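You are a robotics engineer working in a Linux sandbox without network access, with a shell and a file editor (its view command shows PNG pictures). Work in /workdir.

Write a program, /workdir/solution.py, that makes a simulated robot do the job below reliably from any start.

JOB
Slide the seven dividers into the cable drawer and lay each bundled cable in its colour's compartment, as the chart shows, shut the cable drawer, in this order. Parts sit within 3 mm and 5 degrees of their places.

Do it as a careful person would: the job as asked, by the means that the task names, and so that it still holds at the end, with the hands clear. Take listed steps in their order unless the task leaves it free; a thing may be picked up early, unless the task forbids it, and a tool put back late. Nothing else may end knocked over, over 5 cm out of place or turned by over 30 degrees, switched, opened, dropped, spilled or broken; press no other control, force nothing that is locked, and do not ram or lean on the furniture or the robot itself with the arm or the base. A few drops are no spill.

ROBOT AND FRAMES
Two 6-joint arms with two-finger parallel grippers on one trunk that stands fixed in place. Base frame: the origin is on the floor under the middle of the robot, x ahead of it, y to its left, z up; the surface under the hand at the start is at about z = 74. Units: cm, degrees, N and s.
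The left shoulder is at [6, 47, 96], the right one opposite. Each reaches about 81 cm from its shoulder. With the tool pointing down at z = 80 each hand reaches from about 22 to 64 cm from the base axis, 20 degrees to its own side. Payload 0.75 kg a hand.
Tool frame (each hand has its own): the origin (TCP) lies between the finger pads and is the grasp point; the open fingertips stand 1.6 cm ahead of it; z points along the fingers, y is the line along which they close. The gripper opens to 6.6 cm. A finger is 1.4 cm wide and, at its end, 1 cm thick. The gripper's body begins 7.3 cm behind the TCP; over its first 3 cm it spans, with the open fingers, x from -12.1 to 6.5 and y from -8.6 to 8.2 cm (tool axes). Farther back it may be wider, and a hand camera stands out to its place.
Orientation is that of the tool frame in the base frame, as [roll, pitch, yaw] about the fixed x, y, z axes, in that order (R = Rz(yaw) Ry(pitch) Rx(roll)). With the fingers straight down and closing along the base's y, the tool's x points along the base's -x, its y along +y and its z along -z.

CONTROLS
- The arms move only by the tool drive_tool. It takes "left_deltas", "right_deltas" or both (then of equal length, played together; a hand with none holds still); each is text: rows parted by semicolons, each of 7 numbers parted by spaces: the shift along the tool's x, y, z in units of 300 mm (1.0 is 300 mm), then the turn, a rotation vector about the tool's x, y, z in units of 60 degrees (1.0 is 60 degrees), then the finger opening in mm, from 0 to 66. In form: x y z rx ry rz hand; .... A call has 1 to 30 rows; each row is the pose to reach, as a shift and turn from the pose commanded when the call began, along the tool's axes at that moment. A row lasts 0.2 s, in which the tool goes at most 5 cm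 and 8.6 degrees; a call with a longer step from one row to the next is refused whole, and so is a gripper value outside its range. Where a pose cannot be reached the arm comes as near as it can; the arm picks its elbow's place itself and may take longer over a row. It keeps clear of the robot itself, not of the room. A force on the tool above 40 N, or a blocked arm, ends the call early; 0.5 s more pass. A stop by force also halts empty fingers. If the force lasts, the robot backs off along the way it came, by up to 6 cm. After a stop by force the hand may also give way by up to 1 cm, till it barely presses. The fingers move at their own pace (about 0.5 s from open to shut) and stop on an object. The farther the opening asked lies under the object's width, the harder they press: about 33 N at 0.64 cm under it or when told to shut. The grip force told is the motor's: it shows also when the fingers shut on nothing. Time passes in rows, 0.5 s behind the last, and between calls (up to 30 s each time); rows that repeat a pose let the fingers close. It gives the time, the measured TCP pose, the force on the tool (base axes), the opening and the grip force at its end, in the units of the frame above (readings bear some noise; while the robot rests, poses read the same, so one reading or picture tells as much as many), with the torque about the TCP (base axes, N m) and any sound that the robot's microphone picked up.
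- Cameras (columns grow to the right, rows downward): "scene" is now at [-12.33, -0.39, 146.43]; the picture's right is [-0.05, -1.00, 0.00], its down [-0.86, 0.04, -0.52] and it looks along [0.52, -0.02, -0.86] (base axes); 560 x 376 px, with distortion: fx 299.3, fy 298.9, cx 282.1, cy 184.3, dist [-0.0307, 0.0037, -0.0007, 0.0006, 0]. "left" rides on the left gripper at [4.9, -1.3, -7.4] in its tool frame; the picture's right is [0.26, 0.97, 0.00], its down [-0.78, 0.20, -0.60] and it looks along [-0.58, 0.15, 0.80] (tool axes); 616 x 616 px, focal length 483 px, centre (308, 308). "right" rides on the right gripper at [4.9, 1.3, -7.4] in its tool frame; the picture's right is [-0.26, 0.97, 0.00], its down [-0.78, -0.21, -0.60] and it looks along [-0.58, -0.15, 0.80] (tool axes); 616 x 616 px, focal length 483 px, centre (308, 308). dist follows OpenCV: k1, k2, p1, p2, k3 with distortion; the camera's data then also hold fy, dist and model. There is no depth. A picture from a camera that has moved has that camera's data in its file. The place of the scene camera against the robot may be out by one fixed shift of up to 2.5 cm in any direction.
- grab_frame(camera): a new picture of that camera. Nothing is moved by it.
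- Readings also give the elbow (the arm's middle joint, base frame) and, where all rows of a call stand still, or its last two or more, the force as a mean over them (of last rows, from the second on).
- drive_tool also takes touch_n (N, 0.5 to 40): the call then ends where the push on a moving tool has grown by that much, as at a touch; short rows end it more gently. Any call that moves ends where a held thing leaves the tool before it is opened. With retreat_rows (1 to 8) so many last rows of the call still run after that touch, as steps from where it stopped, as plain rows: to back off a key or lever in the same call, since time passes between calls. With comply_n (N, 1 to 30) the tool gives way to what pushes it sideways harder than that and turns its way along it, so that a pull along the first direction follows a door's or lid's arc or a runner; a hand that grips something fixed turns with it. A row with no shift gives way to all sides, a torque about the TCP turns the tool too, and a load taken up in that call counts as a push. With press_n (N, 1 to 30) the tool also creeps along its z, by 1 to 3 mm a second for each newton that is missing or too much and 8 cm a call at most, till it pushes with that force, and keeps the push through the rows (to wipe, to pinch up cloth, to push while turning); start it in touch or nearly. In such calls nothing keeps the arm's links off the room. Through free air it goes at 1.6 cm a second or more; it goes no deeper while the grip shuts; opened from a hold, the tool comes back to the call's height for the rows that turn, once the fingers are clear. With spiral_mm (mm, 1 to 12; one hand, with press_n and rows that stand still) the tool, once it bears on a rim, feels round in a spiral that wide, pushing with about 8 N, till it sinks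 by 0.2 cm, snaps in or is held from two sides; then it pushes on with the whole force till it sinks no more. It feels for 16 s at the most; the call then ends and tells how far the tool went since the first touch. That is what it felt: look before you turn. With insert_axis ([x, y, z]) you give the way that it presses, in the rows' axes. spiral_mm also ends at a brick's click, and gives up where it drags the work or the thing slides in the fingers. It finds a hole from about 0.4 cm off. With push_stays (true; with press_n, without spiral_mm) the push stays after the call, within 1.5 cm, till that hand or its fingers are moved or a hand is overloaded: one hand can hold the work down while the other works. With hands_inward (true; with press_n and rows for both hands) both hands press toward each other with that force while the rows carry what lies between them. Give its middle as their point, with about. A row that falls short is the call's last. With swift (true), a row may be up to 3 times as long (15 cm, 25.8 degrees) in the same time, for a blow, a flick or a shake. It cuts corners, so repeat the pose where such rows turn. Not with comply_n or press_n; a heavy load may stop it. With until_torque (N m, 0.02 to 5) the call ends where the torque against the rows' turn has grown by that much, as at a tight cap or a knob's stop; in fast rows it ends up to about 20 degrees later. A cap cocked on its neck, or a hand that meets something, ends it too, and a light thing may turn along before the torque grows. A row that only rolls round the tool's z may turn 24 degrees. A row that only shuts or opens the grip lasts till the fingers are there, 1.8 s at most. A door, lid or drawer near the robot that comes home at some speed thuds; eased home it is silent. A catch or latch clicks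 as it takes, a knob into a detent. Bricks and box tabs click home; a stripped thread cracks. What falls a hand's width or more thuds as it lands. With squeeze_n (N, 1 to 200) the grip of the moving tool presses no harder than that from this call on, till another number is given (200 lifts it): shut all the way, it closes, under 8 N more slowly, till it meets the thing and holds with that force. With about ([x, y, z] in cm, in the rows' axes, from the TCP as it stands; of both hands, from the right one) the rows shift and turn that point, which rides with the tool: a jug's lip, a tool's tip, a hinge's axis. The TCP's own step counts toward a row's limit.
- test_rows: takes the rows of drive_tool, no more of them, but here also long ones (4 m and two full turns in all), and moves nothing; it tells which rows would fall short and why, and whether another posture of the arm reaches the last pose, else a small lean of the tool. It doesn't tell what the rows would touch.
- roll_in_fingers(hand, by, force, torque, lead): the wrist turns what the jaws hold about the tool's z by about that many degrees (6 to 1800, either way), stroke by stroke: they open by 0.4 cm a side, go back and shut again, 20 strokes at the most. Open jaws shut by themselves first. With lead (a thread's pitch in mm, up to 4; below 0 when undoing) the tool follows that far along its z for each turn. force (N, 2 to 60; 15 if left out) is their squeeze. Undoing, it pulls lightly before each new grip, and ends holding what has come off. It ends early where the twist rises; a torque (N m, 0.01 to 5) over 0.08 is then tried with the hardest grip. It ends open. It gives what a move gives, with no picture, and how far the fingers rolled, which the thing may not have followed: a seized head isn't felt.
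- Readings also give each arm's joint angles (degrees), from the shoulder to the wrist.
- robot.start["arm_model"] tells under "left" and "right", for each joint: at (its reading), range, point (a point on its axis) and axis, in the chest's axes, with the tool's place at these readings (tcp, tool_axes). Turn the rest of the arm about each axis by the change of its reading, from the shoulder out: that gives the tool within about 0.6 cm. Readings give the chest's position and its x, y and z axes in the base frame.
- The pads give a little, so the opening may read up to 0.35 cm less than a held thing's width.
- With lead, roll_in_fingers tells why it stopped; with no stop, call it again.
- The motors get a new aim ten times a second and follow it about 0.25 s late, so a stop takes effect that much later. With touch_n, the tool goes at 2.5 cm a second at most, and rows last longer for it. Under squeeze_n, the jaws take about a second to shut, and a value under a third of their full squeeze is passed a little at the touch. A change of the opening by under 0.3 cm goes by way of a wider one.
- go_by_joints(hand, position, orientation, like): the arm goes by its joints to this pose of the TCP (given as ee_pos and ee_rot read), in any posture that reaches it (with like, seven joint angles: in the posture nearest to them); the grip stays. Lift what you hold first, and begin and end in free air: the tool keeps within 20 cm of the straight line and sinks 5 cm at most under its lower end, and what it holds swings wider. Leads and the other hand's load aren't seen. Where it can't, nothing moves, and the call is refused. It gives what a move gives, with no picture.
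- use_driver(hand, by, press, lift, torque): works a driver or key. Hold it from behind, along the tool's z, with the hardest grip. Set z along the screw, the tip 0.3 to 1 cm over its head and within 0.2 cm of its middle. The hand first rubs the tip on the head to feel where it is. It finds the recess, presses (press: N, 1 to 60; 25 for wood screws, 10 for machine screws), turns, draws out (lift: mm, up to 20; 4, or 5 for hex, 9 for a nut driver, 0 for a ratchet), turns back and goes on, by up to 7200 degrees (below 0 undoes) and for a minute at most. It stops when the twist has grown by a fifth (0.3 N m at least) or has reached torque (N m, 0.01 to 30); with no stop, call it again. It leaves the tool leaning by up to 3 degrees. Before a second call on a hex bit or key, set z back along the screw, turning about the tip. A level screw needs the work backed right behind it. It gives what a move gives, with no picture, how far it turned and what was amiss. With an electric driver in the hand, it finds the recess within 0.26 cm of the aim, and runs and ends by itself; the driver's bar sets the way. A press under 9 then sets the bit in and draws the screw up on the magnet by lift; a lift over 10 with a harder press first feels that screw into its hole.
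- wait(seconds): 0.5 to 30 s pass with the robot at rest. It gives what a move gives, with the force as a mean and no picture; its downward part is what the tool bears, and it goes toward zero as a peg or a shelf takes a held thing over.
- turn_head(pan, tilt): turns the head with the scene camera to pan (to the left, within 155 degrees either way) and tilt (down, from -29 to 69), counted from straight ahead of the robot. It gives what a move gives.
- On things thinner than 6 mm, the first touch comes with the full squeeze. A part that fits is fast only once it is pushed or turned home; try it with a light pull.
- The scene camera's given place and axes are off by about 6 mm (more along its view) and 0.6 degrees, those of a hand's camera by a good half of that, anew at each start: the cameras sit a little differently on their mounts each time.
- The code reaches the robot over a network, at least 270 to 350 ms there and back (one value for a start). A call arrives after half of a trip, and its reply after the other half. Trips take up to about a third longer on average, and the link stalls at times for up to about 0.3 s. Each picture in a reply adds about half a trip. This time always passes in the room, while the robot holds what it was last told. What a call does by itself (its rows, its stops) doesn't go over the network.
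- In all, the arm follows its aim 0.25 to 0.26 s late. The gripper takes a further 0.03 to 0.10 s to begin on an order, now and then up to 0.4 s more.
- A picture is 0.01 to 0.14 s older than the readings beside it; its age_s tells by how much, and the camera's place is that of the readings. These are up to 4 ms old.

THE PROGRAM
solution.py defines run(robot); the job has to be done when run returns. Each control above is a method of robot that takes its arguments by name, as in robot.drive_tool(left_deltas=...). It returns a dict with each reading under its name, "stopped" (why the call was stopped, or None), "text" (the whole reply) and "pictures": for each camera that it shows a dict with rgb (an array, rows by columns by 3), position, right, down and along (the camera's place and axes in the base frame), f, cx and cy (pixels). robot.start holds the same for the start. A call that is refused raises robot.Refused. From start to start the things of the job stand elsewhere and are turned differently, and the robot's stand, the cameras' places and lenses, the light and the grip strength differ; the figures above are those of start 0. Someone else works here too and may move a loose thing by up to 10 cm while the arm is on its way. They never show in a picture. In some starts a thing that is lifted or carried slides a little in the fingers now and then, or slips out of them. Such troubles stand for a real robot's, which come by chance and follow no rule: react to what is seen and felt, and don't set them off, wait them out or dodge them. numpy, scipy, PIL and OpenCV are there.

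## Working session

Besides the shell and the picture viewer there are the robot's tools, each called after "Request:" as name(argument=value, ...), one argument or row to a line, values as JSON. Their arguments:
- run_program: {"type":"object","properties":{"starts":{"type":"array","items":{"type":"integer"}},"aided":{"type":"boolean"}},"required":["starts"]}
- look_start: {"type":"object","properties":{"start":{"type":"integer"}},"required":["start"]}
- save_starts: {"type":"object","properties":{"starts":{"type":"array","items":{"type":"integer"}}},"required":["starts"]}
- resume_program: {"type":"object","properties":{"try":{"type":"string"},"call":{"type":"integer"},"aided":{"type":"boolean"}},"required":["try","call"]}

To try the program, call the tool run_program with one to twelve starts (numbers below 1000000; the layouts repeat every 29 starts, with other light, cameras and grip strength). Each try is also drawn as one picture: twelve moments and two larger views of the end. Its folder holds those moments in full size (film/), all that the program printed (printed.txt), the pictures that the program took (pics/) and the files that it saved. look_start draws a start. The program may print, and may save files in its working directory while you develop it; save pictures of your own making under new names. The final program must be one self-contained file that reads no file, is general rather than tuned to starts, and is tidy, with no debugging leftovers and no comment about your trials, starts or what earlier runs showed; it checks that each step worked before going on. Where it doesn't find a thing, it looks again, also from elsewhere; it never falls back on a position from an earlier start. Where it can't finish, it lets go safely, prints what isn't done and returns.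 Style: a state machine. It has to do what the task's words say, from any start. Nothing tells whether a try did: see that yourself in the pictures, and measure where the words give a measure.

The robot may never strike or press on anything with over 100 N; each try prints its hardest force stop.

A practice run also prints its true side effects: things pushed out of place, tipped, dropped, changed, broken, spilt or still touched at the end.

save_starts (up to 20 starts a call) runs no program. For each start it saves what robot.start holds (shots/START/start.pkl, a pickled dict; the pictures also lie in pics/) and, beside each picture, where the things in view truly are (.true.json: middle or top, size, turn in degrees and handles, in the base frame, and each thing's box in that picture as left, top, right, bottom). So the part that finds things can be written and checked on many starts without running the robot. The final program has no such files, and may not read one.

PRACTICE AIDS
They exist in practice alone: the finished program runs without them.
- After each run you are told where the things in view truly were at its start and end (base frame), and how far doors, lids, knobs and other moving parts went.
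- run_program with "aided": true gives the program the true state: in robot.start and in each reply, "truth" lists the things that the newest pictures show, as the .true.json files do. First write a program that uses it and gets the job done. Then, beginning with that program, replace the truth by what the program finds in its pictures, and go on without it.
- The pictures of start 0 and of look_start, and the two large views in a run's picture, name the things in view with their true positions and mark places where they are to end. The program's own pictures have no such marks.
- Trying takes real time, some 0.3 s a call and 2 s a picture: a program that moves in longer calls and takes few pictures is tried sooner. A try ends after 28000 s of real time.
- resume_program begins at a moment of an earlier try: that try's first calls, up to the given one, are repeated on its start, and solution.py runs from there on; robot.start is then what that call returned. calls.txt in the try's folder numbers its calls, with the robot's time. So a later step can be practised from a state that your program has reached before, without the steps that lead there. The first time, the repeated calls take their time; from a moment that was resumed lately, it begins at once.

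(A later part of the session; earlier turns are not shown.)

```bash
cd /workdir && cat src/j_job.py
```

```text
# ------------------------------------------------------------------ the job

HEAD_POSES = ((0, 50), (18, 54), (-18, 54), (0, 60))
MOST_SETBACKS = 10

# Views of the drawer for calibrating the left arm: (point looked at, yaws, leans, distance).
CALIBRATION_VIEWS = (((0, 10, 2), (-50, -40, -30), (30, 20, 10), 44),
                     ((0, 14, 2), (10, 0, -10, -20), (20, 30, 10), 36),
                     ((0, 18, 2), (-15, -25, -40), (8, 18, 30), 28),
                     ((2, 14, 2), (-55, -45), (22, 30, 40), 28),
                     ((2, 17, 2), (-25, -35, -45), (38, 30), 22),
                     ((2, 8, 2), (0, -12, -24, -36, -48), (30, 40), 25))


class Job:
    """The state machine.  Each state is a method that returns the next state, or None at the end."""

    def __init__(self, robot):
        self.robot, self.room = robot, Room()
        self.arms = [Arm(robot, side, self.room) for side in ('left', 'right')]
        self.room.put('table', np.eye(4), [TABLE])
        self.room.put('stand', np.eye(4), STAND)
        self.room.put('unseen', np.eye(4), [box(20, 50, -70, 70, 0, 82), box(50, 90, -70, 70, 0, 84)])
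        self.open_drawer = self.head_error = self.order = self.table = self.rack = None
        self.uncalibrated, self.depth, self.pushes, self.is_shut = list(self.arms), 0.0, 0, False
        self.slots, self.filled, self.cables, self.laid, self.blocked = list(range(7)), [], {}, [], []
        self.arm = self.groove = self.colour = self.spot = self.stray = None
        self.misses, self.passes, self.stray_waits = 0, 0, False

    def run(self):
        state, setbacks = self.survey, 0
        while state:
            log(state.__name__, self.robot.n, self.robot.t)  #dbg
            try:
                state = state()
            except (Setback, self.robot.Refused) as trouble:
                print(f'{state.__name__}: {trouble}')
                log('SETBACK', state.__name__, trouble, self.robot.n); save_state(self)  #dbg
                setbacks, self.misses = setbacks + 1, self.misses + 1
                state = self.recover if setbacks < MOST_SETBACKS else self.give_up if state != self.give_up else None
        self.report()

    def report(self):
        undone = [f'the divider of groove {k + 1}' for k in range(7) if k not in self.filled]
        undone += [f'the {colour} cable' for colour in COLOURS if colour not in self.laid]
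        undone += [] if self.is_shut else ['shutting the drawer']
        print('Not done: ' + ', '.join(undone) if undone else 'Done.')

    # What is known of the room

    @property
    def drawer(self):
        return self.open_drawer @ pose([self.depth, 0, 0])

    def furniture(self):
        """The drawer and its cabinet, as things that hide others."""
        return [(self.drawer, drawer_shape()[1][:-1] + [HANDLE]), (self.open_drawer, [CABINET, CHART])]

    def refresh_room(self):
        self.room.remove('unseen')
        for name, (T, solids) in zip(('drawer', 'cabinet'), self.furniture()):
            self.room.put(name, T, solids)
        self.room.put('dividers', self.drawer, divider_solids(self.filled))
        if self.rack is not None:
            self.room.put('rack', self.rack, rack_solids(self.slots))
        self.room.put('stray', self.stray, [] if self.stray is None else [DIVIDER_BOX])
        for colour in COLOURS:
            self.room.remove(colour)
        for colour, cable in self.cables.items():
            self.room.put(colour, cable, [CABLE_BOX])

    def other(self, arm):
        return self.arms[1 - self.arms.index(arm)]

    def engage(self, arm):
        """Make this the working arm; the other one gets out of its way."""
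        self.other(arm).park()
        self.arm = arm
        return arm

    def head_picture(self, pan, tilt):
        self.robot.turn_head(pan=pan, tilt=tilt)
        picture = Picture(self.robot.grab_frame(camera='scene')['pictures']['scene'])
        if self.head_error is not None:
            picture.camera = picture.camera @ self.head_error
        dump('scene', picture)  #dbg
        return picture

    def sight_drawer(self, picture):
        """The drawer's pose as a hand's picture shows it, or None; notes it if the drawer has slid."""
        for slide in (0.4, 2.5, 8):
            drawer = track_drawer(picture, self.drawer, self.filled, slide)
            if drawer is not None:
                depth = (inverse(self.open_drawer) @ drawer)[0, 3]
                self.depth = depth if depth > 0.5 else 0.0
                self.refresh_room()
                return drawer
        return None

    # Finding things

    def survey(self):
        """Look over the table from the head, from one head pose after another until all is found."""
        for arm in sorted(self.arms, key=lambda a: a is not self.arm):
            arm.park()
        for pan, tilt in HEAD_POSES:
            picture = self.head_picture(pan, tilt)
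            if self.find_drawer(picture) and self.find_loose_things(picture):
                return self.calibrate if self.uncalibrated else self.choose
        raise Setback('not everything is in sight')

    def find_drawer(self, picture):
        if self.open_drawer is None:
            found = locate_drawer(picture)
            if found is None:
                return False
            self.open_drawer, self.head_error = found[0], inverse(picture.camera) @ found[1]
            picture.camera = found[1]
        self.order = self.order or read_chart(picture, self.open_drawer)
        return self.order is not None

    def find_loose_things(self, picture):
        rack = locate_rack(picture, self.slots, self.furniture())
        self.rack = self.rack if rack is None else rack
        plan = Plan(picture, pose([46, 0, CABLE_Z]), 27, 70, 0.3, self.furniture())
        self.table = plan.keep_to_table()
        self.cables = find_cables(plan, [colour for colour in COLOURS if colour not in self.laid])
        self.refresh_room()
        return (rack is not None or not self.slots) and (len(self.filled) < 7 or len(self.cables) + len(self.laid) == len(COLOURS))

    def calibrate(self):
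        """Learn where an arm's hand and camera truly are by looking at the drawer from several postures."""
        arm, pictures = self.engage(self.uncalibrated[0]), []
        for target, yaws, leans, distance in CALIBRATION_VIEWS:
            attitudes = [attitude(yaw * arm.sign, lean) for yaw in yaws for lean in leans]
            q = arm.viewpoint(apply(self.drawer, np.multiply(target, [1, arm.sign, 1])), attitudes, distance)
            if q is not None:
                arm.travel(q, OPEN)
                pictures.append(arm.look())
        mount = fit_mount(pictures, arm.mount, arm.gap) if pictures else None
        if mount is None:
            raise Setback(f'the {arm.side} camera does not show its fingers')
        arm.mount = mount
        dump('calibrate', arm.side, mount, arm.gap, self.drawer, *pictures)  #dbg
        for _ in range(2):
            sightings = []
            for picture in pictures:
                picture.mask_fingers(mount, arm.gap)
                fit = fit_drawer(picture, inverse(arm.pose_at(picture.joints) @ mount) @ self.drawer, self.order)
                sightings += [(picture.joints, self.drawer @ inverse(fit.T))] if fit else []
            errors = arm.calibrate(sightings) if len(sightings) >= 3 else np.zeros(0)
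            log('  calibrated', len(pictures), errors, arm.offsets, arm.shift)  #dbg
        if (errors < 0.5).sum() < 3:
            raise Setback(f'the {arm.side} camera does not show the drawer well enough')
        self.uncalibrated.remove(arm)
        self.room.put('stand', pose(arm.shift), STAND)
        return self.calibrate if self.uncalibrated else self.choose

    def choose(self):
        """Go on with the first step of the job that is not done."""
        self.refresh_room()
        if self.depth > 0 and not self.blocked and len(self.laid) < len(COLOURS):
            return self.reopen
        for arm in self.arms:
            if arm.held is not None:
                self.arm = arm
                return self.lay_cable if len(self.filled) == 7 else self.carry_divider
        if len(self.filled) + len(self.slots) < 7 and not (self.slots and self.stray_waits):
            return self.find_stray
        if len(self.filled) < 7:
            return self.take_divider
        if len(self.laid) < len(COLOURS):
            return self.take_cable if self.cables else self.survey
        return self.shut

    def nearest_arms(self, T):
        return sorted(self.arms, key=lambda arm: -arm.sign * T[1, 3])

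    def pick_plan(self, plans):
        """The first of these plans; after setbacks a later one, so that the same thing is not tried over and over."""
        plans = list(itertools.islice(plans, 1 + self.misses // 2))
        return plans[-1] if plans else None

    # Dividers

    def empty_grooves(self):
        return [groove for groove in range(7) if groove not in self.filled]

    def fitting_grips(self, arm):
        """The grips with which this arm can fill some empty groove, those for the leftmost first."""
        for groove, grip in itertools.product(self.empty_grooves(), FITTING_GRIPS):
            if fitting_posture(arm, self.drawer, groove, inverse(grip)) is not None:
                yield grip

    def divider_plans(self, dividers, arms):
        """Ways to take a divider, which is given in each pose that it may be faced in: (arm, pose, grip, posture)."""
        for arm in arms:
            for grip in [*itertools.islice(self.fitting_grips(arm), 2), *PLAIN_GRIPS, *CROSS_GRIPS]:
                for divider in dividers:
                    q = taking_posture(arm, divider, grip) if (divider @ grip)[2, 2] < -0.6 else None
                    if q is not None:
                        yield arm, divider, grip, q

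    def take_divider(self):
        """Find the leftmost divider in the rack and lift it out."""
        divider = self.rack @ in_slot(self.slots[0])
        arm = self.engage(next(self.divider_plans([divider], self.nearest_arms(divider)), self.nearest_arms(divider))[0])
        arm.travel(side_view(arm, divider), OPEN)
        rack, score = fit_rack(arm.look(), self.rack, self.slots, 8, self.furniture())
        log('  rack', self.slots[0], to_vector(inverse(self.rack) @ rack)[[0, 1, 5]], round(float(score), 2), 'true', true_offset(arm, rack @ in_slot(self.slots[0])))  #dbg
        if score < 0.3 or np.linalg.norm((rack - self.rack)[:3, 3]) > 2:
            raise Setback('the rack is not where it was')
        self.rack = rack
        self.refresh_room()
        plan = self.pick_plan(self.divider_plans([rack @ in_slot(self.slots[0])], [arm]))
        if plan is None:
            raise Setback('the next divider is out of reach')
        take_divider(*plan)
        self.slots.pop(0)
        return self.lift_divider

    def lift_divider(self):
        self.passes, self.stray_waits = 0, False
        self.refresh_room()
        self.arm.rise(5)
        return self.carry_divider

    def look_down_on(self, point):
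        """Pictures of a place on the table from several sides, by the hand that gets the most of them."""
        sides = ((-60, -45, -30), (60, 45, 30), (0, -15, 15))
        views = {arm: [q for yaws in sides for q in [arm.viewpoint(point, [
            attitude(yaw - 11 * arm.sign, lean) for yaw in yaws for lean in (0, -10, 10, 20, 30)], 30)] if q is not None]
            for arm in self.nearest_arms(pose(point))}
        arm, pictures = self.engage(max(views, key=lambda a: len(views[a]))), []
        for q in views[arm]:
            arm.travel(q, OPEN)
            pictures.append(arm.look())
        return pictures

    def find_stray(self):
        """Search for a divider that is neither in the rack nor in a groove: from the head, then with a hand."""
        self.stray = None
        for arm in self.arms:
            arm.park()
        known = [(self.rack, rack_solids(self.slots)), (self.drawer, divider_solids(self.filled))]
        glimpse, score = find_stray_divider([self.head_picture(*HEAD_POSES[0])], np.array([42, -5, TABLE_Z]), [22, 58], known)
        log('  glimpse', glimpse[:3, 3], score)  #dbg
        places = [glimpse[:3, 3]] * int(score > 0.15) + [self.rack[:3, 3]] + [apply(self.drawer, [0, y, 2]) for y in (12, -12)]
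        for place in places:
            pictures = self.look_down_on(place)
            if len(pictures) > 1:
                rack, score = fit_rack(pictures[-1], self.rack, self.slots, 4, self.furniture())
                known[0] = (rack if score > 0.5 else self.rack, rack_solids(self.slots))
                stray, score = find_stray_divider(pictures, place, [13, 13], known)
                log('  STRAY', self.robot.n, stray[:3, 3], eul(stray), score, 'true', true_stray(self.arm, stray))  #dbg
                if score > 0.08:
                    self.stray = stray
                    return self.take_stray
        self.stray_waits = True
        raise Setback('a divider is missing')

    def take_stray(self):
        self.refresh_room()
        plan = self.pick_plan(self.divider_plans([self.stray @ flip for flip in FLIPS], self.nearest_arms(self.stray)))
        if plan is None:
            self.stray_waits = True
            raise Setback('the fingers find no room round the dropped divider')
        log('  stray grip', plan[0].side, to_vector(plan[2]))  #dbg
        self.engage(plan[0])
        take_divider(*plan)
        self.stray = None
        return self.lift_divider

    def carry_divider(self):
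        """Take the held divider to an empty groove if the hand and its grip suit one, else pass it on."""
        arm = self.arm
        if not see_held_divider(arm, arm.look()):
            log('   not seen')  #dbg
        for self.groove in self.empty_grooves() if suits_fitting(arm.held) else []:
            q = fitting_posture(arm, self.drawer, self.groove, arm.held)
            if q is not None:
                self.engage(arm).travel(q)
                return self.fit_divider
        return self.hand_over

    def hand_over(self):
        """Hold the divider out across the middle; the other hand takes it by a free edge."""
        giver, taker = self.arm, self.other(self.arm)
        self.passes += 1
        if self.passes % 5 == 0:
            raise Setback('neither hand gets a grip that suits a groove')
        grip = next(self.fitting_grips(taker), PLAIN_GRIPS[0])
        for giving, place in handovers(giver, taker, grip, self.open_drawer[0, 3] - 21):
            q = giver.posture_for([giving, giving @ pose([0, 0, -7])], 1.5)
            if q is not None and taking_posture(taker, place, grip, 0) is not None and side_view(taker, place) is not None:
                break
        else:
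            raise Setback('the hands cannot meet')
        faced = inverse(giver.held) @ inverse(giving) @ place
        log('  pass', giver.side, place[:3, 3], eul(place), q)  #dbg
        giver.travel(q)
        see_held_divider(giver, giver.look())
        giver.move(place @ inverse(giver.held @ faced))
        divider = giver.pose @ giver.held @ faced
        self.room.put('given', divider, [DIVIDER_BOX])
        self.room.put('hand', giver.pose, hand_solids(giver.gap))
        self.arm = taker
        taker.travel(side_view(taker, divider), OPEN)
        divider = sight_divider(taker, divider, WIDE_SEARCH, [1, 1, 1, 2, 2, 2])
        self.room.put('given', divider, [DIVIDER_BOX])
        take_divider(taker, divider, grip, taking_posture(taker, divider, grip, 0))
        self.arm = giver
        giver.let_go(giver.gap + 1.5)
        giver.move(giver.pose @ pose([0, 0, -3]), giver.pose @ pose([0, 0, -7]))
        self.room.put('hand', taker.pose, hand_solids(taker.gap))
        self.engage(taker)
        self.room.remove('hand')
        self.room.remove('given')
        return self.carry_divider

    def fit_divider(self):
        Insertion(self.arm, self.drawer, self.groove, self.filled).run()
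        return self.leave_divider

    def leave_divider(self):
        arm = self.arm
        arm.let_go(2.0)
        self.room.put('dividers', self.drawer, divider_solids(self.filled + [self.groove]))
        arm.move(arm.pose @ pose([0, 0, -1.5]), shifted(arm.pose, [-2, 0, 5]), touching=True)
        return self.check_divider

    def look_into_drawer(self, y, height=11):
        """A picture by the working hand from above the drawer's front, about this far to the left in it."""
        arm = self.arm
        views = (self.drawer @ pose([-7 - k / 2, y + arm.sign * k / 2, height], attitude(-arm.sign * k, lean))
                 for k in range(0, 20, 2) for lean in (20, 30))
        arm.travel(next((q for q in (arm.posture_for([T], 2, gap=OPEN) for T in views) if q is not None), None), OPEN)
        return arm.look()

    def check_divider(self):
        """See that the divider stands on the floor in its groove; if two views show it high, press it home."""
        arm, groove, high = self.arm, self.groove, []
        for offset, height in ((6.5, 11), (5, 13), (8, 11), (-3, 12)):
            picture = self.look_into_drawer(np.clip(groove_y(groove) + arm.sign * offset, -23, 23), height)
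            drawer = self.sight_drawer(picture)
            self.room.put('dividers', self.drawer, divider_solids(self.filled + [groove]))
            feet = None if drawer is None else seat_of(picture, drawer, groove, self.filled)
            log('  DIVIDER', groove, arm.side, feet, 'true', true_divider(arm, groove))  #dbg
            if feet is not None and feet.max() < 0.25:
                self.filled.append(groove)
                self.misses = 0
                return self.choose
            high += [] if feet is None else [feet]
            if len(high) == 2:
                return self.press_home(drawer, np.mean(high, axis=0))
        raise Setback('the divider does not show in its groove')

    def press_home(self, drawer, feet):
        self.passes += 1
        if self.passes % 5 == 0:
            raise Setback('the divider does not go down to the floor')
        arm, grip = self.arm, FITTING_GRIPS[1]
        slope = math.degrees((feet[0] - feet[1]) / DIVIDER[0])
        divider = drawer @ in_groove(self.groove, 0, feet.mean()) @ pose(rotation=turn('y', slope))
        take_divider(arm, divider, grip, arm.posture_for([divider @ grip @ STAND_OFF, divider @ grip], gap=opening_for(grip)))
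        arm.move(drawer @ in_groove(self.groove, -0.4, -0.4) @ inverse(arm.held), step=0.3, touching=True)
        return self.leave_divider

    # Cables

    def compartment(self, colour, drawer=None):
        return (self.drawer if drawer is None else drawer) @ in_compartment(self.order.index(colour))

    def direct_plan(self, colour, cable):
        """How one arm can take this cable straight to its compartment: (arm, grip, picking); or None."""
        place = self.compartment(colour)
        for arm in self.nearest_arms(place):
            for grip in cable_grips(arm, (20, 26, 32, 38, 44, 50)):
                if laying(arm, place, inverse(grip), DRAWER_DROPS[-1:]):
                    pick = picking(arm, cable, grip, colour, 0.5)
                    if pick:
                        return arm, grip, pick
        return None

    def free_spots(self, colour):
        """Places on the table where a cable would lie well clear of all else, the most central first."""
        outline = box_points(CABLE_BOX, 1.0)
        for y in (0, 4, -4, 8, -8, 12, -12, 17, -17, 22, -22, 28, -28):
            for back, yaw in ((21, 0), (24, 0), (22, 45), (22, -45), (21, 90), (26, 90)):
                spot = pose([self.open_drawer[0, 3] - back, y, CABLE_Z], turn('z', yaw))
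                points = apply(spot, outline)
                if (self.room.clearance(points, ('table', colour)) > 1.5 and
                        min(cv2.pointPolygonTest(self.table, tuple(p), True) for p in points[:, :2]) > 2):
                    yield spot

    def relay_plan(self, colour):
        """How a cable can be moved to a place from which it gets to its compartment: (arm, grip, picking, place); or None."""
        options = ((arm, grip, picking(arm, self.cables[colour], grip, colour, 0.5))
                   for arm in self.nearest_arms(self.cables[colour])
                   for grip in cable_grips(arm, (15, 5, 25, 35, 44)))
        picks = list(itertools.islice((option for option in options if option[2]), 6))
        self.room.remove(colour)
        try:
            for spot in self.free_spots(colour) if picks else []:
                if self.depth > 0 or self.direct_plan(colour, spot):
                    for (arm, grip, pick), faced in itertools.product(picks, (spot, spot @ END_FOR_END)):
                        if laying(arm, faced, inverse(grip), TABLE_DROPS):
                            return arm, grip, pick, faced
            return None
        finally:
            self.refresh_room()

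    def cable_plans(self):
        waiting = [colour for colour in self.order if colour in self.cables]
        for colour in [] if self.blocked else waiting:
            plan = self.direct_plan(colour, self.cables[colour])
            if plan:
                yield colour, *plan, None
        for colour in self.blocked or waiting:
            plan = self.relay_plan(colour) if colour in self.cables else None
            if plan:
                yield colour, *plan

    def take_cable(self):
        """Pick up a cable: one that can go straight to its compartment if there is one, else one to move nearer."""
        plan = next(self.cable_plans(), None)
        if plan is None and not self.blocked:
            return self.make_room
        if plan is None:
            self.blocked = []
            raise Setback('no cable can be reached')
        colour, arm, grip, (q, guess, opening), self.spot = plan
        log('  plan', colour, arm.side, to_vector(grip)[[0, 2]], grip[:3, 2], opening, 'spot', None if self.spot is None else self.spot[:2, 3])  #dbg
        self.engage(arm).travel(q, opening)
        cable = sight_cable(arm, guess, colour, self.furniture())
        if cable is None:
            raise Setback(f'the {colour} cable is not where it was')
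        self.cables[colour], off = cable, to_vector(inverse(guess) @ cable)
        if np.linalg.norm(off[:3]) > 1.3 or abs(off[5]) > 10:
            return self.choose
        self.colour = colour
        del self.cables[colour]
        self.refresh_room()
        take_cable(arm, cable, grip)
        return self.lay_cable

    def lay_cable(self):
        arm, colour = self.arm, self.colour
        place, drops = (self.compartment(colour), DRAWER_DROPS) if self.spot is None else (self.spot, TABLE_DROPS)
        plan = laying(arm, place, arm.held, drops, arm.gap)
        if plan is None:
            raise Setback(f'the {colour} cable cannot be laid down as it is held')
        arm.travel(plan[0])
        log('  drop', to_vector(inverse(place) @ plan[1])[:3])  #dbg
        set_down(arm, plan[1])
        if self.spot is None:
            return self.check_cable
        self.cables[colour] = self.spot
        self.blocked = [other for other in self.blocked if other != colour]
        return self.choose

    def check_cable(self):
        """See that the cable lies in its compartment, front to back."""
        colour = self.colour
        picture = self.look_into_drawer(compartment_y(self.order.index(colour)))
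        drawer = self.sight_drawer(picture)
        drawer = self.drawer if drawer is None else drawer
        place = self.compartment(colour, drawer)
        cable, score = fit_cable(picture, place, colour, 1.5, 18, [(drawer, [FRONT_PANEL])])
        off = to_vector(inverse(place) @ cable)
        log('  CABLE', colour, self.arm.side, off[[0, 1, 5]], round(float(score), 2), 'true', true_laid(self.arm, colour))  #dbg
        if score < 0.2 or abs(off[0]) > 2.6 or abs(off[1]) > 1.6:
            raise Setback(f'the {colour} cable does not lie in its compartment')
        self.laid.append(colour)
        self.misses = 0
        return self.choose

    # The drawer

    def slide(self, depth, beyond):
        """Ease the drawer to this depth, aiming a little beyond it, and note where it gets to."""
        plan = sliding([arm for arm in self.nearest_arms(self.drawer) if arm.held is None], self.open_drawer, self.depth, depth)
        if plan is None:
            raise Setback('the drawer is out of reach')
        arm, q, start, end, retreat = plan
        inward = self.open_drawer[:3, 0]
        self.engage(arm).travel(q, SHUT)
        arm.move(start, step=1.0)
        arm.move(shifted(end, 2 * np.sign(self.depth - depth) * inward), step=0.8, touching=True)
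        arm.move(shifted(end, beyond * inward), step=0.25, touching=True)
        short = (end - arm.pose)[:3, 3] @ inward
        log('  slid', depth, 'short', short, 'F', arm.force)  #dbg
        arm.move(shifted(arm.pose, retreat), touching=True)
        self.depth = depth if abs(short) < 0.8 or short * beyond < 0 else depth - short
        self.refresh_room()

    def make_room(self):
        """Push the drawer part of the way in, to get at cables that lie against its front."""
        self.pushes += 1
        if self.pushes > 3:
            raise Setback('no cable can be reached')
        self.slide(8.0, 0.0)
        self.blocked = list(self.cables)
        return self.choose

    def reopen(self):
        self.slide(0.0, -0.8)
        self.sight_drawer(self.look_into_drawer(9 * self.arm.sign))
        if self.depth > 0:
            raise Setback('the drawer has not come fully open')
        return self.choose

    def shut(self):
        self.slide(TRAVEL, 0.9)
        if self.depth < TRAVEL:
            raise Setback('the drawer stops short of shut')
        self.arm.park()
        self.is_shut = True
        return None

    # Trouble

    def recover(self):
        """Get the hands free of whatever they are near, then look at everything again."""
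        for arm in sorted(self.arms, key=lambda a: a is not self.arm):
            if arm.held is None or arm.gap < 0.1:
                arm.let_go(max(arm.gap, arm.opening, 1.5) if arm.gap < 1 else min(OPEN, arm.gap + LETTING_GO))
            if arm.pose[2, 3] < FLOOR_Z + 9:
                arm.rise(5)
        self.room.remove('hand')
        self.room.remove('given')
        return self.survey if all(arm.held is None for arm in self.arms) else self.choose

    def give_up(self):
        """Lay down whatever is held on a free part of the table and stand clear."""
        for arm in self.arms:
            arm.park()
        return None


def run(robot):
    robot = Spy(robot)  #dbg
    job = Job(robot)  #dbg
    return dev_run(job)  #dbg
    Job(robot).run()
```

```bash
cd /workdir && cat src/g_arm.py src/a_head.py
```

```text
# ------------------------------------------------------------------ the arms

OPEN, SHUT = 6.6, 0.0
TCP = pose([0, 0, -TCP_TO_TIP])
TIP_OFFSET = pose([0.4, 0, -0.1])
NOTHING = np.zeros((0, 3))
STRETCHED = 27


class Setback(Exception):
    """A step did not work as meant; the state machine decides what to do about it."""


class Arm:
    """One arm.  Its poses are in the world frame, once it has been calibrated against the drawer."""

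    def __init__(self, robot, side, room):
        self.robot, self.side, self.room, self.sign = robot, side, room, 1 if side == 'left' else -1
        self.take(robot.start)
        first = robot.start.get('pictures', {}).get(side) or robot.grab_frame(camera=side)['pictures'][side]
        self.read_mount = inverse(forward(side, self.joints)) @ Picture(first).camera
        self.mount = inverse(TIP_OFFSET) @ self.read_mount
        self.offsets, self.shift = np.zeros(6), np.zeros(3)
        self.aim = forward(side, self.joints)
        self.sense, self.bias = np.zeros(6), np.zeros((2, 6))
        self.opening, self.load, self.held = OPEN, NOTHING, None
        self.random = np.random.default_rng(0)

    def take(self, reply):
        """Note the readings of a reply."""
        self.gap = reply[f'{self.side}_finger_gap']
        self.force = np.array(reply[f'{self.side}_force'])
        self.joints = np.delete(reply[f'{self.side}_joint angles'], 2) * JOINT_SIGNS[self.side]
        rotation = Rotation.from_euler('xyz', reply[f'{self.side}_ee_rot'], degrees=True).as_matrix()
        self.read = pose(reply[f'{self.side}_ee_pos'], rotation) @ inverse(TCP)
        self.refine_joints(self.read)

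    def refine_joints(self, read):
        finer = nearest_posture(self.side, read, self.joints)
        if finer is not None and np.abs(finer - self.joints).max() < 2:
            self.joints = finer

    def pose_at(self, q):
        return shifted(forward(self.side, q + self.offsets), self.shift) @ TIP_OFFSET

    @property
    def pose(self):
        return self.pose_at(self.joints)

    def postures(self, T):
        found = postures(self.side, shifted(T @ inverse(TIP_OFFSET), -self.shift))
        return [q - self.offsets for q in found if in_range(q - self.offsets)]

    def look(self, fingers=(-1, 1)):
        picture = Picture(self.robot.grab_frame(camera=self.side)['pictures'][self.side])
        self.refine_joints(picture.camera @ inverse(self.read_mount))
        picture.joints, picture.camera = self.joints, self.pose @ self.mount
        picture.mask_fingers(self.mount, self.gap, fingers)
        return picture

    def calibrate(self, sightings):
        """Fit the joints' zero errors and the shoulder's place to (joint angles, true camera pose) pairs.

        Returns the distance that is left for each pair."""
        def errors(x):
            self.offsets, self.shift = x[:6], x[6:]
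            return np.array([to_vector(inverse(self.pose_at(q)) @ camera @ inverse(self.mount)) for q, camera in sightings])

        def misfit(x):
            return np.r_[(errors(x) / np.repeat([0.15, 0.3], 3)).ravel(), x / [1.2, 0.7, 0.7, 4, 4, 4, 2, 2, 1]]

        return np.linalg.norm(errors(least_squares(misfit, np.zeros(9), loss='soft_l1').x)[:, :3], axis=1)

    # Planning

    def next_posture(self, T, q):
        """The posture next to q for this pose; with the wrist nearly straight, one that comes close to it."""
        exact = min(self.postures(T), key=lambda other: np.abs(other - q).sum(), default=None)
        if exact is not None and np.abs(exact - q).max() < 15:
            return exact
        if abs(q[4]) > 25:
            return None

        def misfit(other):
            return np.r_[to_vector(inverse(T) @ self.pose_at(other)) * np.repeat([10, 1], 3), 0.1 * (other - q)]

        near = least_squares(misfit, q, method='lm', xtol=1e-4).x
        return near if in_range(near) and np.abs(misfit(near)[:6]).max() < 3 else None

    def line(self, start, goals, step=2.0):
        """Postures along straight lines through the goals, or None if the arm cannot follow them."""
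        path, T = [start], self.pose_at(start)
        for goal in goals:
            v = to_vector(inverse(T) @ goal)
            count = int(np.ceil(max(np.linalg.norm(v[:3]) / step, np.linalg.norm(v[3:]) / 5, 0.1)))
            for k in range(1, count + 1):
                path.append(self.next_posture(blend(T, goal, k / count), path[-1]))
                if path[-1] is None:
                    return None
            T = goal
        return path[1:]

    def sweep(self, corners):
        """Postures along straight lines in joint space, near enough to each other to be rows of a call."""
        path = [corners[0]]
        for start, end in zip(corners, corners[1:]):
            count = 1 + int(np.abs(end - start).max() / 7)
            while True:
                leg = np.linspace(start, end, count + 1)
                poses = [forward(self.side, q) @ TCP for q in leg]
                steps = np.array([to_vector(inverse(A) @ B) for A, B in zip(poses, poses[1:])]).reshape(-1, 2, 3)
                excess = (np.linalg.norm(steps, axis=2) / [3.6, 6.8]).max()
                if excess <= 1:
                    break
                count = 1 + int(count * excess)
            path += list(leg[1:])
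        return path[1:]

    def clearance(self, path, gap=None, load=None, ignore=()):
        """For each posture, the room that is left around the arm, the hand and what it carries."""
        hand = np.concatenate([hand_points(self.gap if gap is None else gap), self.load if load is None else load])
        joints = np.array([elbow_and_wrist(self.side, q) for q in path]) + self.shift
        forearm = joints[:, :1] + np.linspace(0, 1, 8)[:, None] * (joints[:, 1:] - joints[:, :1])
        return np.minimum(self.room.clearance(np.array([apply(self.pose_at(q), hand) for q in path]), ignore),
                          self.room.clearance(forearm, ignore) - LINK_RADIUS)

    def posture_for(self, goals, margin=0.0, **shape):
        """The handiest posture at the first goal from which the arm gets through the others, or None."""
        for q in sorted(self.postures(goals[0]), key=lambda q: abs(q[3]) + 0.3 * abs(q[5])):
            path = self.line(q, goals)
            if path and min(p[2] for p in path) > STRETCHED and self.clearance(path, **shape).min() > margin:
                return q
        return None

    def strain(self, T):
        """How near this pose brings the arm to being stretched, folded, twisted or straight in the wrist."""
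        return min((max(0, 35 - abs(q[4])) / 8 + max(0, 55 - q[2], q[2] - 135) / 15 + abs(q[3]) / 90 + abs(q[5]) / 180
                    for q in self.postures(T)), default=np.inf)

    def viewpoint(self, target, attitudes, distance=24.0):
        """A posture, in the first of the attitudes that is free, with the target in sight clear of the fingers."""
        for R in attitudes:
            q = self.posture_for([pose(target - R @ apply(self.mount, np.array([0, -0.25, 1]) * distance), R)], 2.0, gap=OPEN)
            if q is not None:
                return q
        return None

    def raised(self, q, height):
        """The posture whose wrist stands higher by this much, with the wrist's joints as they are."""
        lifted = self.postures(shifted(self.pose_at(q), [0, 0, height]))
        return np.r_[lifted[0][:3], q[3:]] if lifted else q + [0, -height, 0, 0, 0, 0]

    def detours(self, start, goal, tries):
        yield []
        for height in (4, 8, 14):
            yield from ([self.raised((start + goal) / 2, height)], [self.raised(start, height), self.raised(goal, height)])
        for spread in np.linspace(0.3, 1.5, tries):
            middle = (start + goal) / 2 + [0, -8, 0, 0, 0, 0] + self.random.normal(0, [15, 15, 15, 25, 25, 25]) * spread
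            middle = np.clip(middle, JOINT_LOW + 1, JOINT_HIGH - 1)
            yield [self.raised(start, 4), middle, self.raised(goal, 4)] if self.random.random() < 0.5 else [middle]

    def route(self, goal):
        """A path to this posture that keeps a margin, which narrows towards its ends."""
        ends = self.clearance([self.joints, goal])
        for margin, tries in ((3.0, 20), (1.5, 60), (0.7, 150)):
            for vias in self.detours(self.joints, goal, tries):
                path = self.sweep([self.joints, *vias, goal])
                growth = 0.1 * margin * (np.arange(len(path)) - 1)
                needed = np.minimum(margin, np.minimum(ends[0] + growth, ends[1] + growth[::-1]))
                if all(map(in_range, vias)) and (self.clearance(path) > needed).all():
                    return path
        raise Setback(f'the {self.side} arm finds no free way')

    # Moving

    def lag(self, q, sense):
        """How far gravity and friction leave each joint from its aim when it moves in this sense."""
        upper = UPPER_ARM * np.sin(np.radians(q[1] + ELBOW_OFFSET)) / 30
        weight = forward(self.side, q) @ [0, 0, -13, 1]
        fore = (weight[:3] - SHOULDERS[self.side]) @ turn('z', q[0])[:, 0] / 30 - upper
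        load = 0.78 * upper + 0.57 * fore
        wrist = [forward(self.side, q)[2, 2] - forward(self.side, q + np.eye(6)[j])[2, 2] for j in (3, 4)]
        sag = np.array([0, load, 0.37, 31 * wrist[0], 33 * wrist[1], 0])
        friction = np.array([0.15, 0.36 + 0.38 * abs(load), 0.36, 0.1, 0.13, 0.07])
        return sag - sense * friction + self.bias[(sense > 0).astype(int), range(6)]

    def drive(self, aims, opening=None, **options):
        """Send the aims as rows.  Returns whether they ran to their end."""
        self.opening = self.opening if opening is None else opening
        aims = subdivided([self.aim] + aims)
        for first in range(0, len(aims), 30):
            batch = aims[first:first + 30]
            rows = [to_vector(inverse(self.aim @ TCP) @ T @ TCP) / np.repeat([30, 60], 3) for T in batch]
            text = ';'.join(' '.join(f'{x:.6f}' for x in row) + f' {10 * self.opening:.1f}' for row in rows)
            reply = self.robot.drive_tool(**{f'{self.side}_deltas': text}, **options)
            self.take(reply)
            finished = not reply['stopped'] and 'out of reach' not in reply['text']
            self.aim = batch[-1] if finished else self.read
            if self.held is not None and (self.gap < 0.1 or 'left the tool' in str(reply['stopped'])):
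                raise Setback(f'the {self.side} hand lost what it held')
            if not finished:
                return False
        return True

    def follow(self, path, opening=None, touching=False, **options):
        """Drive through the postures, allowing for the joints' lag."""
        aims, turning = [], self.joints
        start = self.joints  #dbg
        for q in path:
            moving = np.abs(q - turning) > [0.05, 0.1, 0.1, 0.15, 0.15, 0.15]
            self.sense, turning = np.where(moving, np.sign(q - turning), self.sense), np.where(moving, q, turning)
            aims.append(forward(self.side, q - self.lag(q, self.sense)))
        finished = self.drive(aims + aims[-1:], opening, **options)
        dump('follow', self.side, np.array(path), start, self.joints, self.sense, self.bias.copy(), touching, finished, np.array([q - self.lag(q, self.sense) for q in path[-1:]]))  #dbg
        if finished and not touching:
            error = np.clip(self.joints - path[-1], -0.6, 0.6)
            self.bias[(self.sense > 0).astype(int), range(6)] += error * [0.6, 0.6, 0.6, 0.25, 0.25, 0.25]
        return finished

    def move(self, *goals, step=2.0, touching=False, **options):
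        """Go in straight lines through the goals; only a move that is meant to touch may end early."""
        path = self.line(self.joints, goals, step)
        if path is None:
            raise Setback(f'the {self.side} arm cannot get there')
        if not self.follow(path, touching=touching, **options) and not touching:
            raise Setback(f'the {self.side} arm was stopped')

    def settle(self, goal, within=0.2, tries=3):
        """Correct until the fingertips are within this distance of the goal."""
        for _ in range(tries):
            if np.linalg.norm(self.pose[:3, 3] - goal[:3, 3]) > within:
                self.move(goal)

    def travel(self, q, opening=None):
        """Go through free air to this posture."""
        if q is None:
            raise Setback(f'the {self.side} arm cannot get there')
        for _ in range(3):
            finished = self.follow(self.route(q) + [q], opening)
            if finished and (np.abs(self.joints - q) < [5, 5, 5, 30, 8, 30]).all():
                return
            log('   travel off', self.joints, q)  #dbg
        raise Setback(f'the {self.side} arm was held up on its way')

    def rise(self, height):
        """Go straight up, as far towards this height as the arm can."""
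        for part in (1, 0.6, 0.3):
            path = self.line(self.joints, [shifted(self.pose, [0, 0, part * height])], 1.0)
            if path:
                self.follow(path, touching=True)
                return

    def park(self):
        """Stand by the arm's own shoulder, clear of the other arm and of the head's view."""
        T = pose([22, 45 * self.sign, 104], attitude())
        if np.linalg.norm(self.pose[:3, 3] - T[:3, 3]) > 6:
            self.travel(self.posture_for([T], load=NOTHING))

    def grip(self, opening, **options):
        self.drive([self.aim] * 3, opening, **options)

    def hold(self, held, solid):
        """Note that a thing of this shape sits in the hand with this pose."""
        self.held, self.load = held, apply(held, box_points(solid, 2.5))

    def let_go(self, opening):
        self.held, self.load = None, NOTHING
        self.grip(opening)


def subdivided(poses):
    """The poses after the first, with more put in wherever a step is too long for one row."""
    rows = []
    for A, B in zip(poses, poses[1:]):
        step = to_vector(inverse(A @ TCP) @ B @ TCP)
        count = 1 + int(max(np.linalg.norm(step[:3]) / 4.8, np.linalg.norm(step[3:]) / 8.3))
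        rows += [blend(A, B, k / count) for k in range(1, count + 1)]
    return rows


"""Fit seven dividers into the cable drawer, sort eight cables into it and shut it.

Lengths are in cm and angles in degrees; poses are 4x4 matrices.  A hand's pose is that of the
point midway between its fingertips, with the tool's axes.
"""
import copy
import itertools
import math

import cv2
import numpy as np
from scipy.optimize import least_squares, linear_sum_assignment
from scipy.spatial.transform import Rotation


# ------------------------------------------------------------------ geometry

def turn(axis, angle):
    c, s = math.cos(math.radians(angle)), math.sin(math.radians(angle))
    return np.array({'x': [[1, 0, 0], [0, c, -s], [0, s, c]],
                     'y': [[c, 0, s], [0, 1, 0], [-s, 0, c]],
                     'z': [[c, -s, 0], [s, c, 0], [0, 0, 1]]}[axis])


def pose(position=(0, 0, 0), rotation=None):
    T = np.eye(4)
    T[:3, 3] = position
    if rotation is not None:
        T[:3, :3] = rotation
    return T


def inverse(T):
    return pose(-T[:3, :3].T @ T[:3, 3], T[:3, :3].T)


def apply(T, points):
    return np.asarray(points, float) @ T[:3, :3].T + T[:3, 3]


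def to_vector(T):
    """Shift and rotation vector of a pose."""
    return np.r_[T[:3, 3], Rotation.from_matrix(T[:3, :3]).as_rotvec(degrees=True)]


def from_vector(v):
    return pose(v[:3], Rotation.from_rotvec(np.array(v[3:]), degrees=True).as_matrix())


def shifted(T, by):
    return pose(by) @ T


def blend(A, B, part):
    return A @ from_vector(part * to_vector(inverse(A) @ B))


def wrap(angle, period=360.0):
    return (angle + period / 2) % period - period / 2


def heading(v):
    return math.degrees(math.atan2(v[1], v[0]))


def level(T, z):
    """The upright pose at height z that lies under this one."""
    return pose([*T[:2, 3], z], turn('z', heading(T[:3, 0])))


def attitude(yaw=0.0, lean=0.0, roll=0.0):
    """Fingers down, then leant so that they point ahead, rolled to the left, and yawed."""
    return turn('z', yaw) @ turn('x', roll) @ turn('y', 180 - lean)
```

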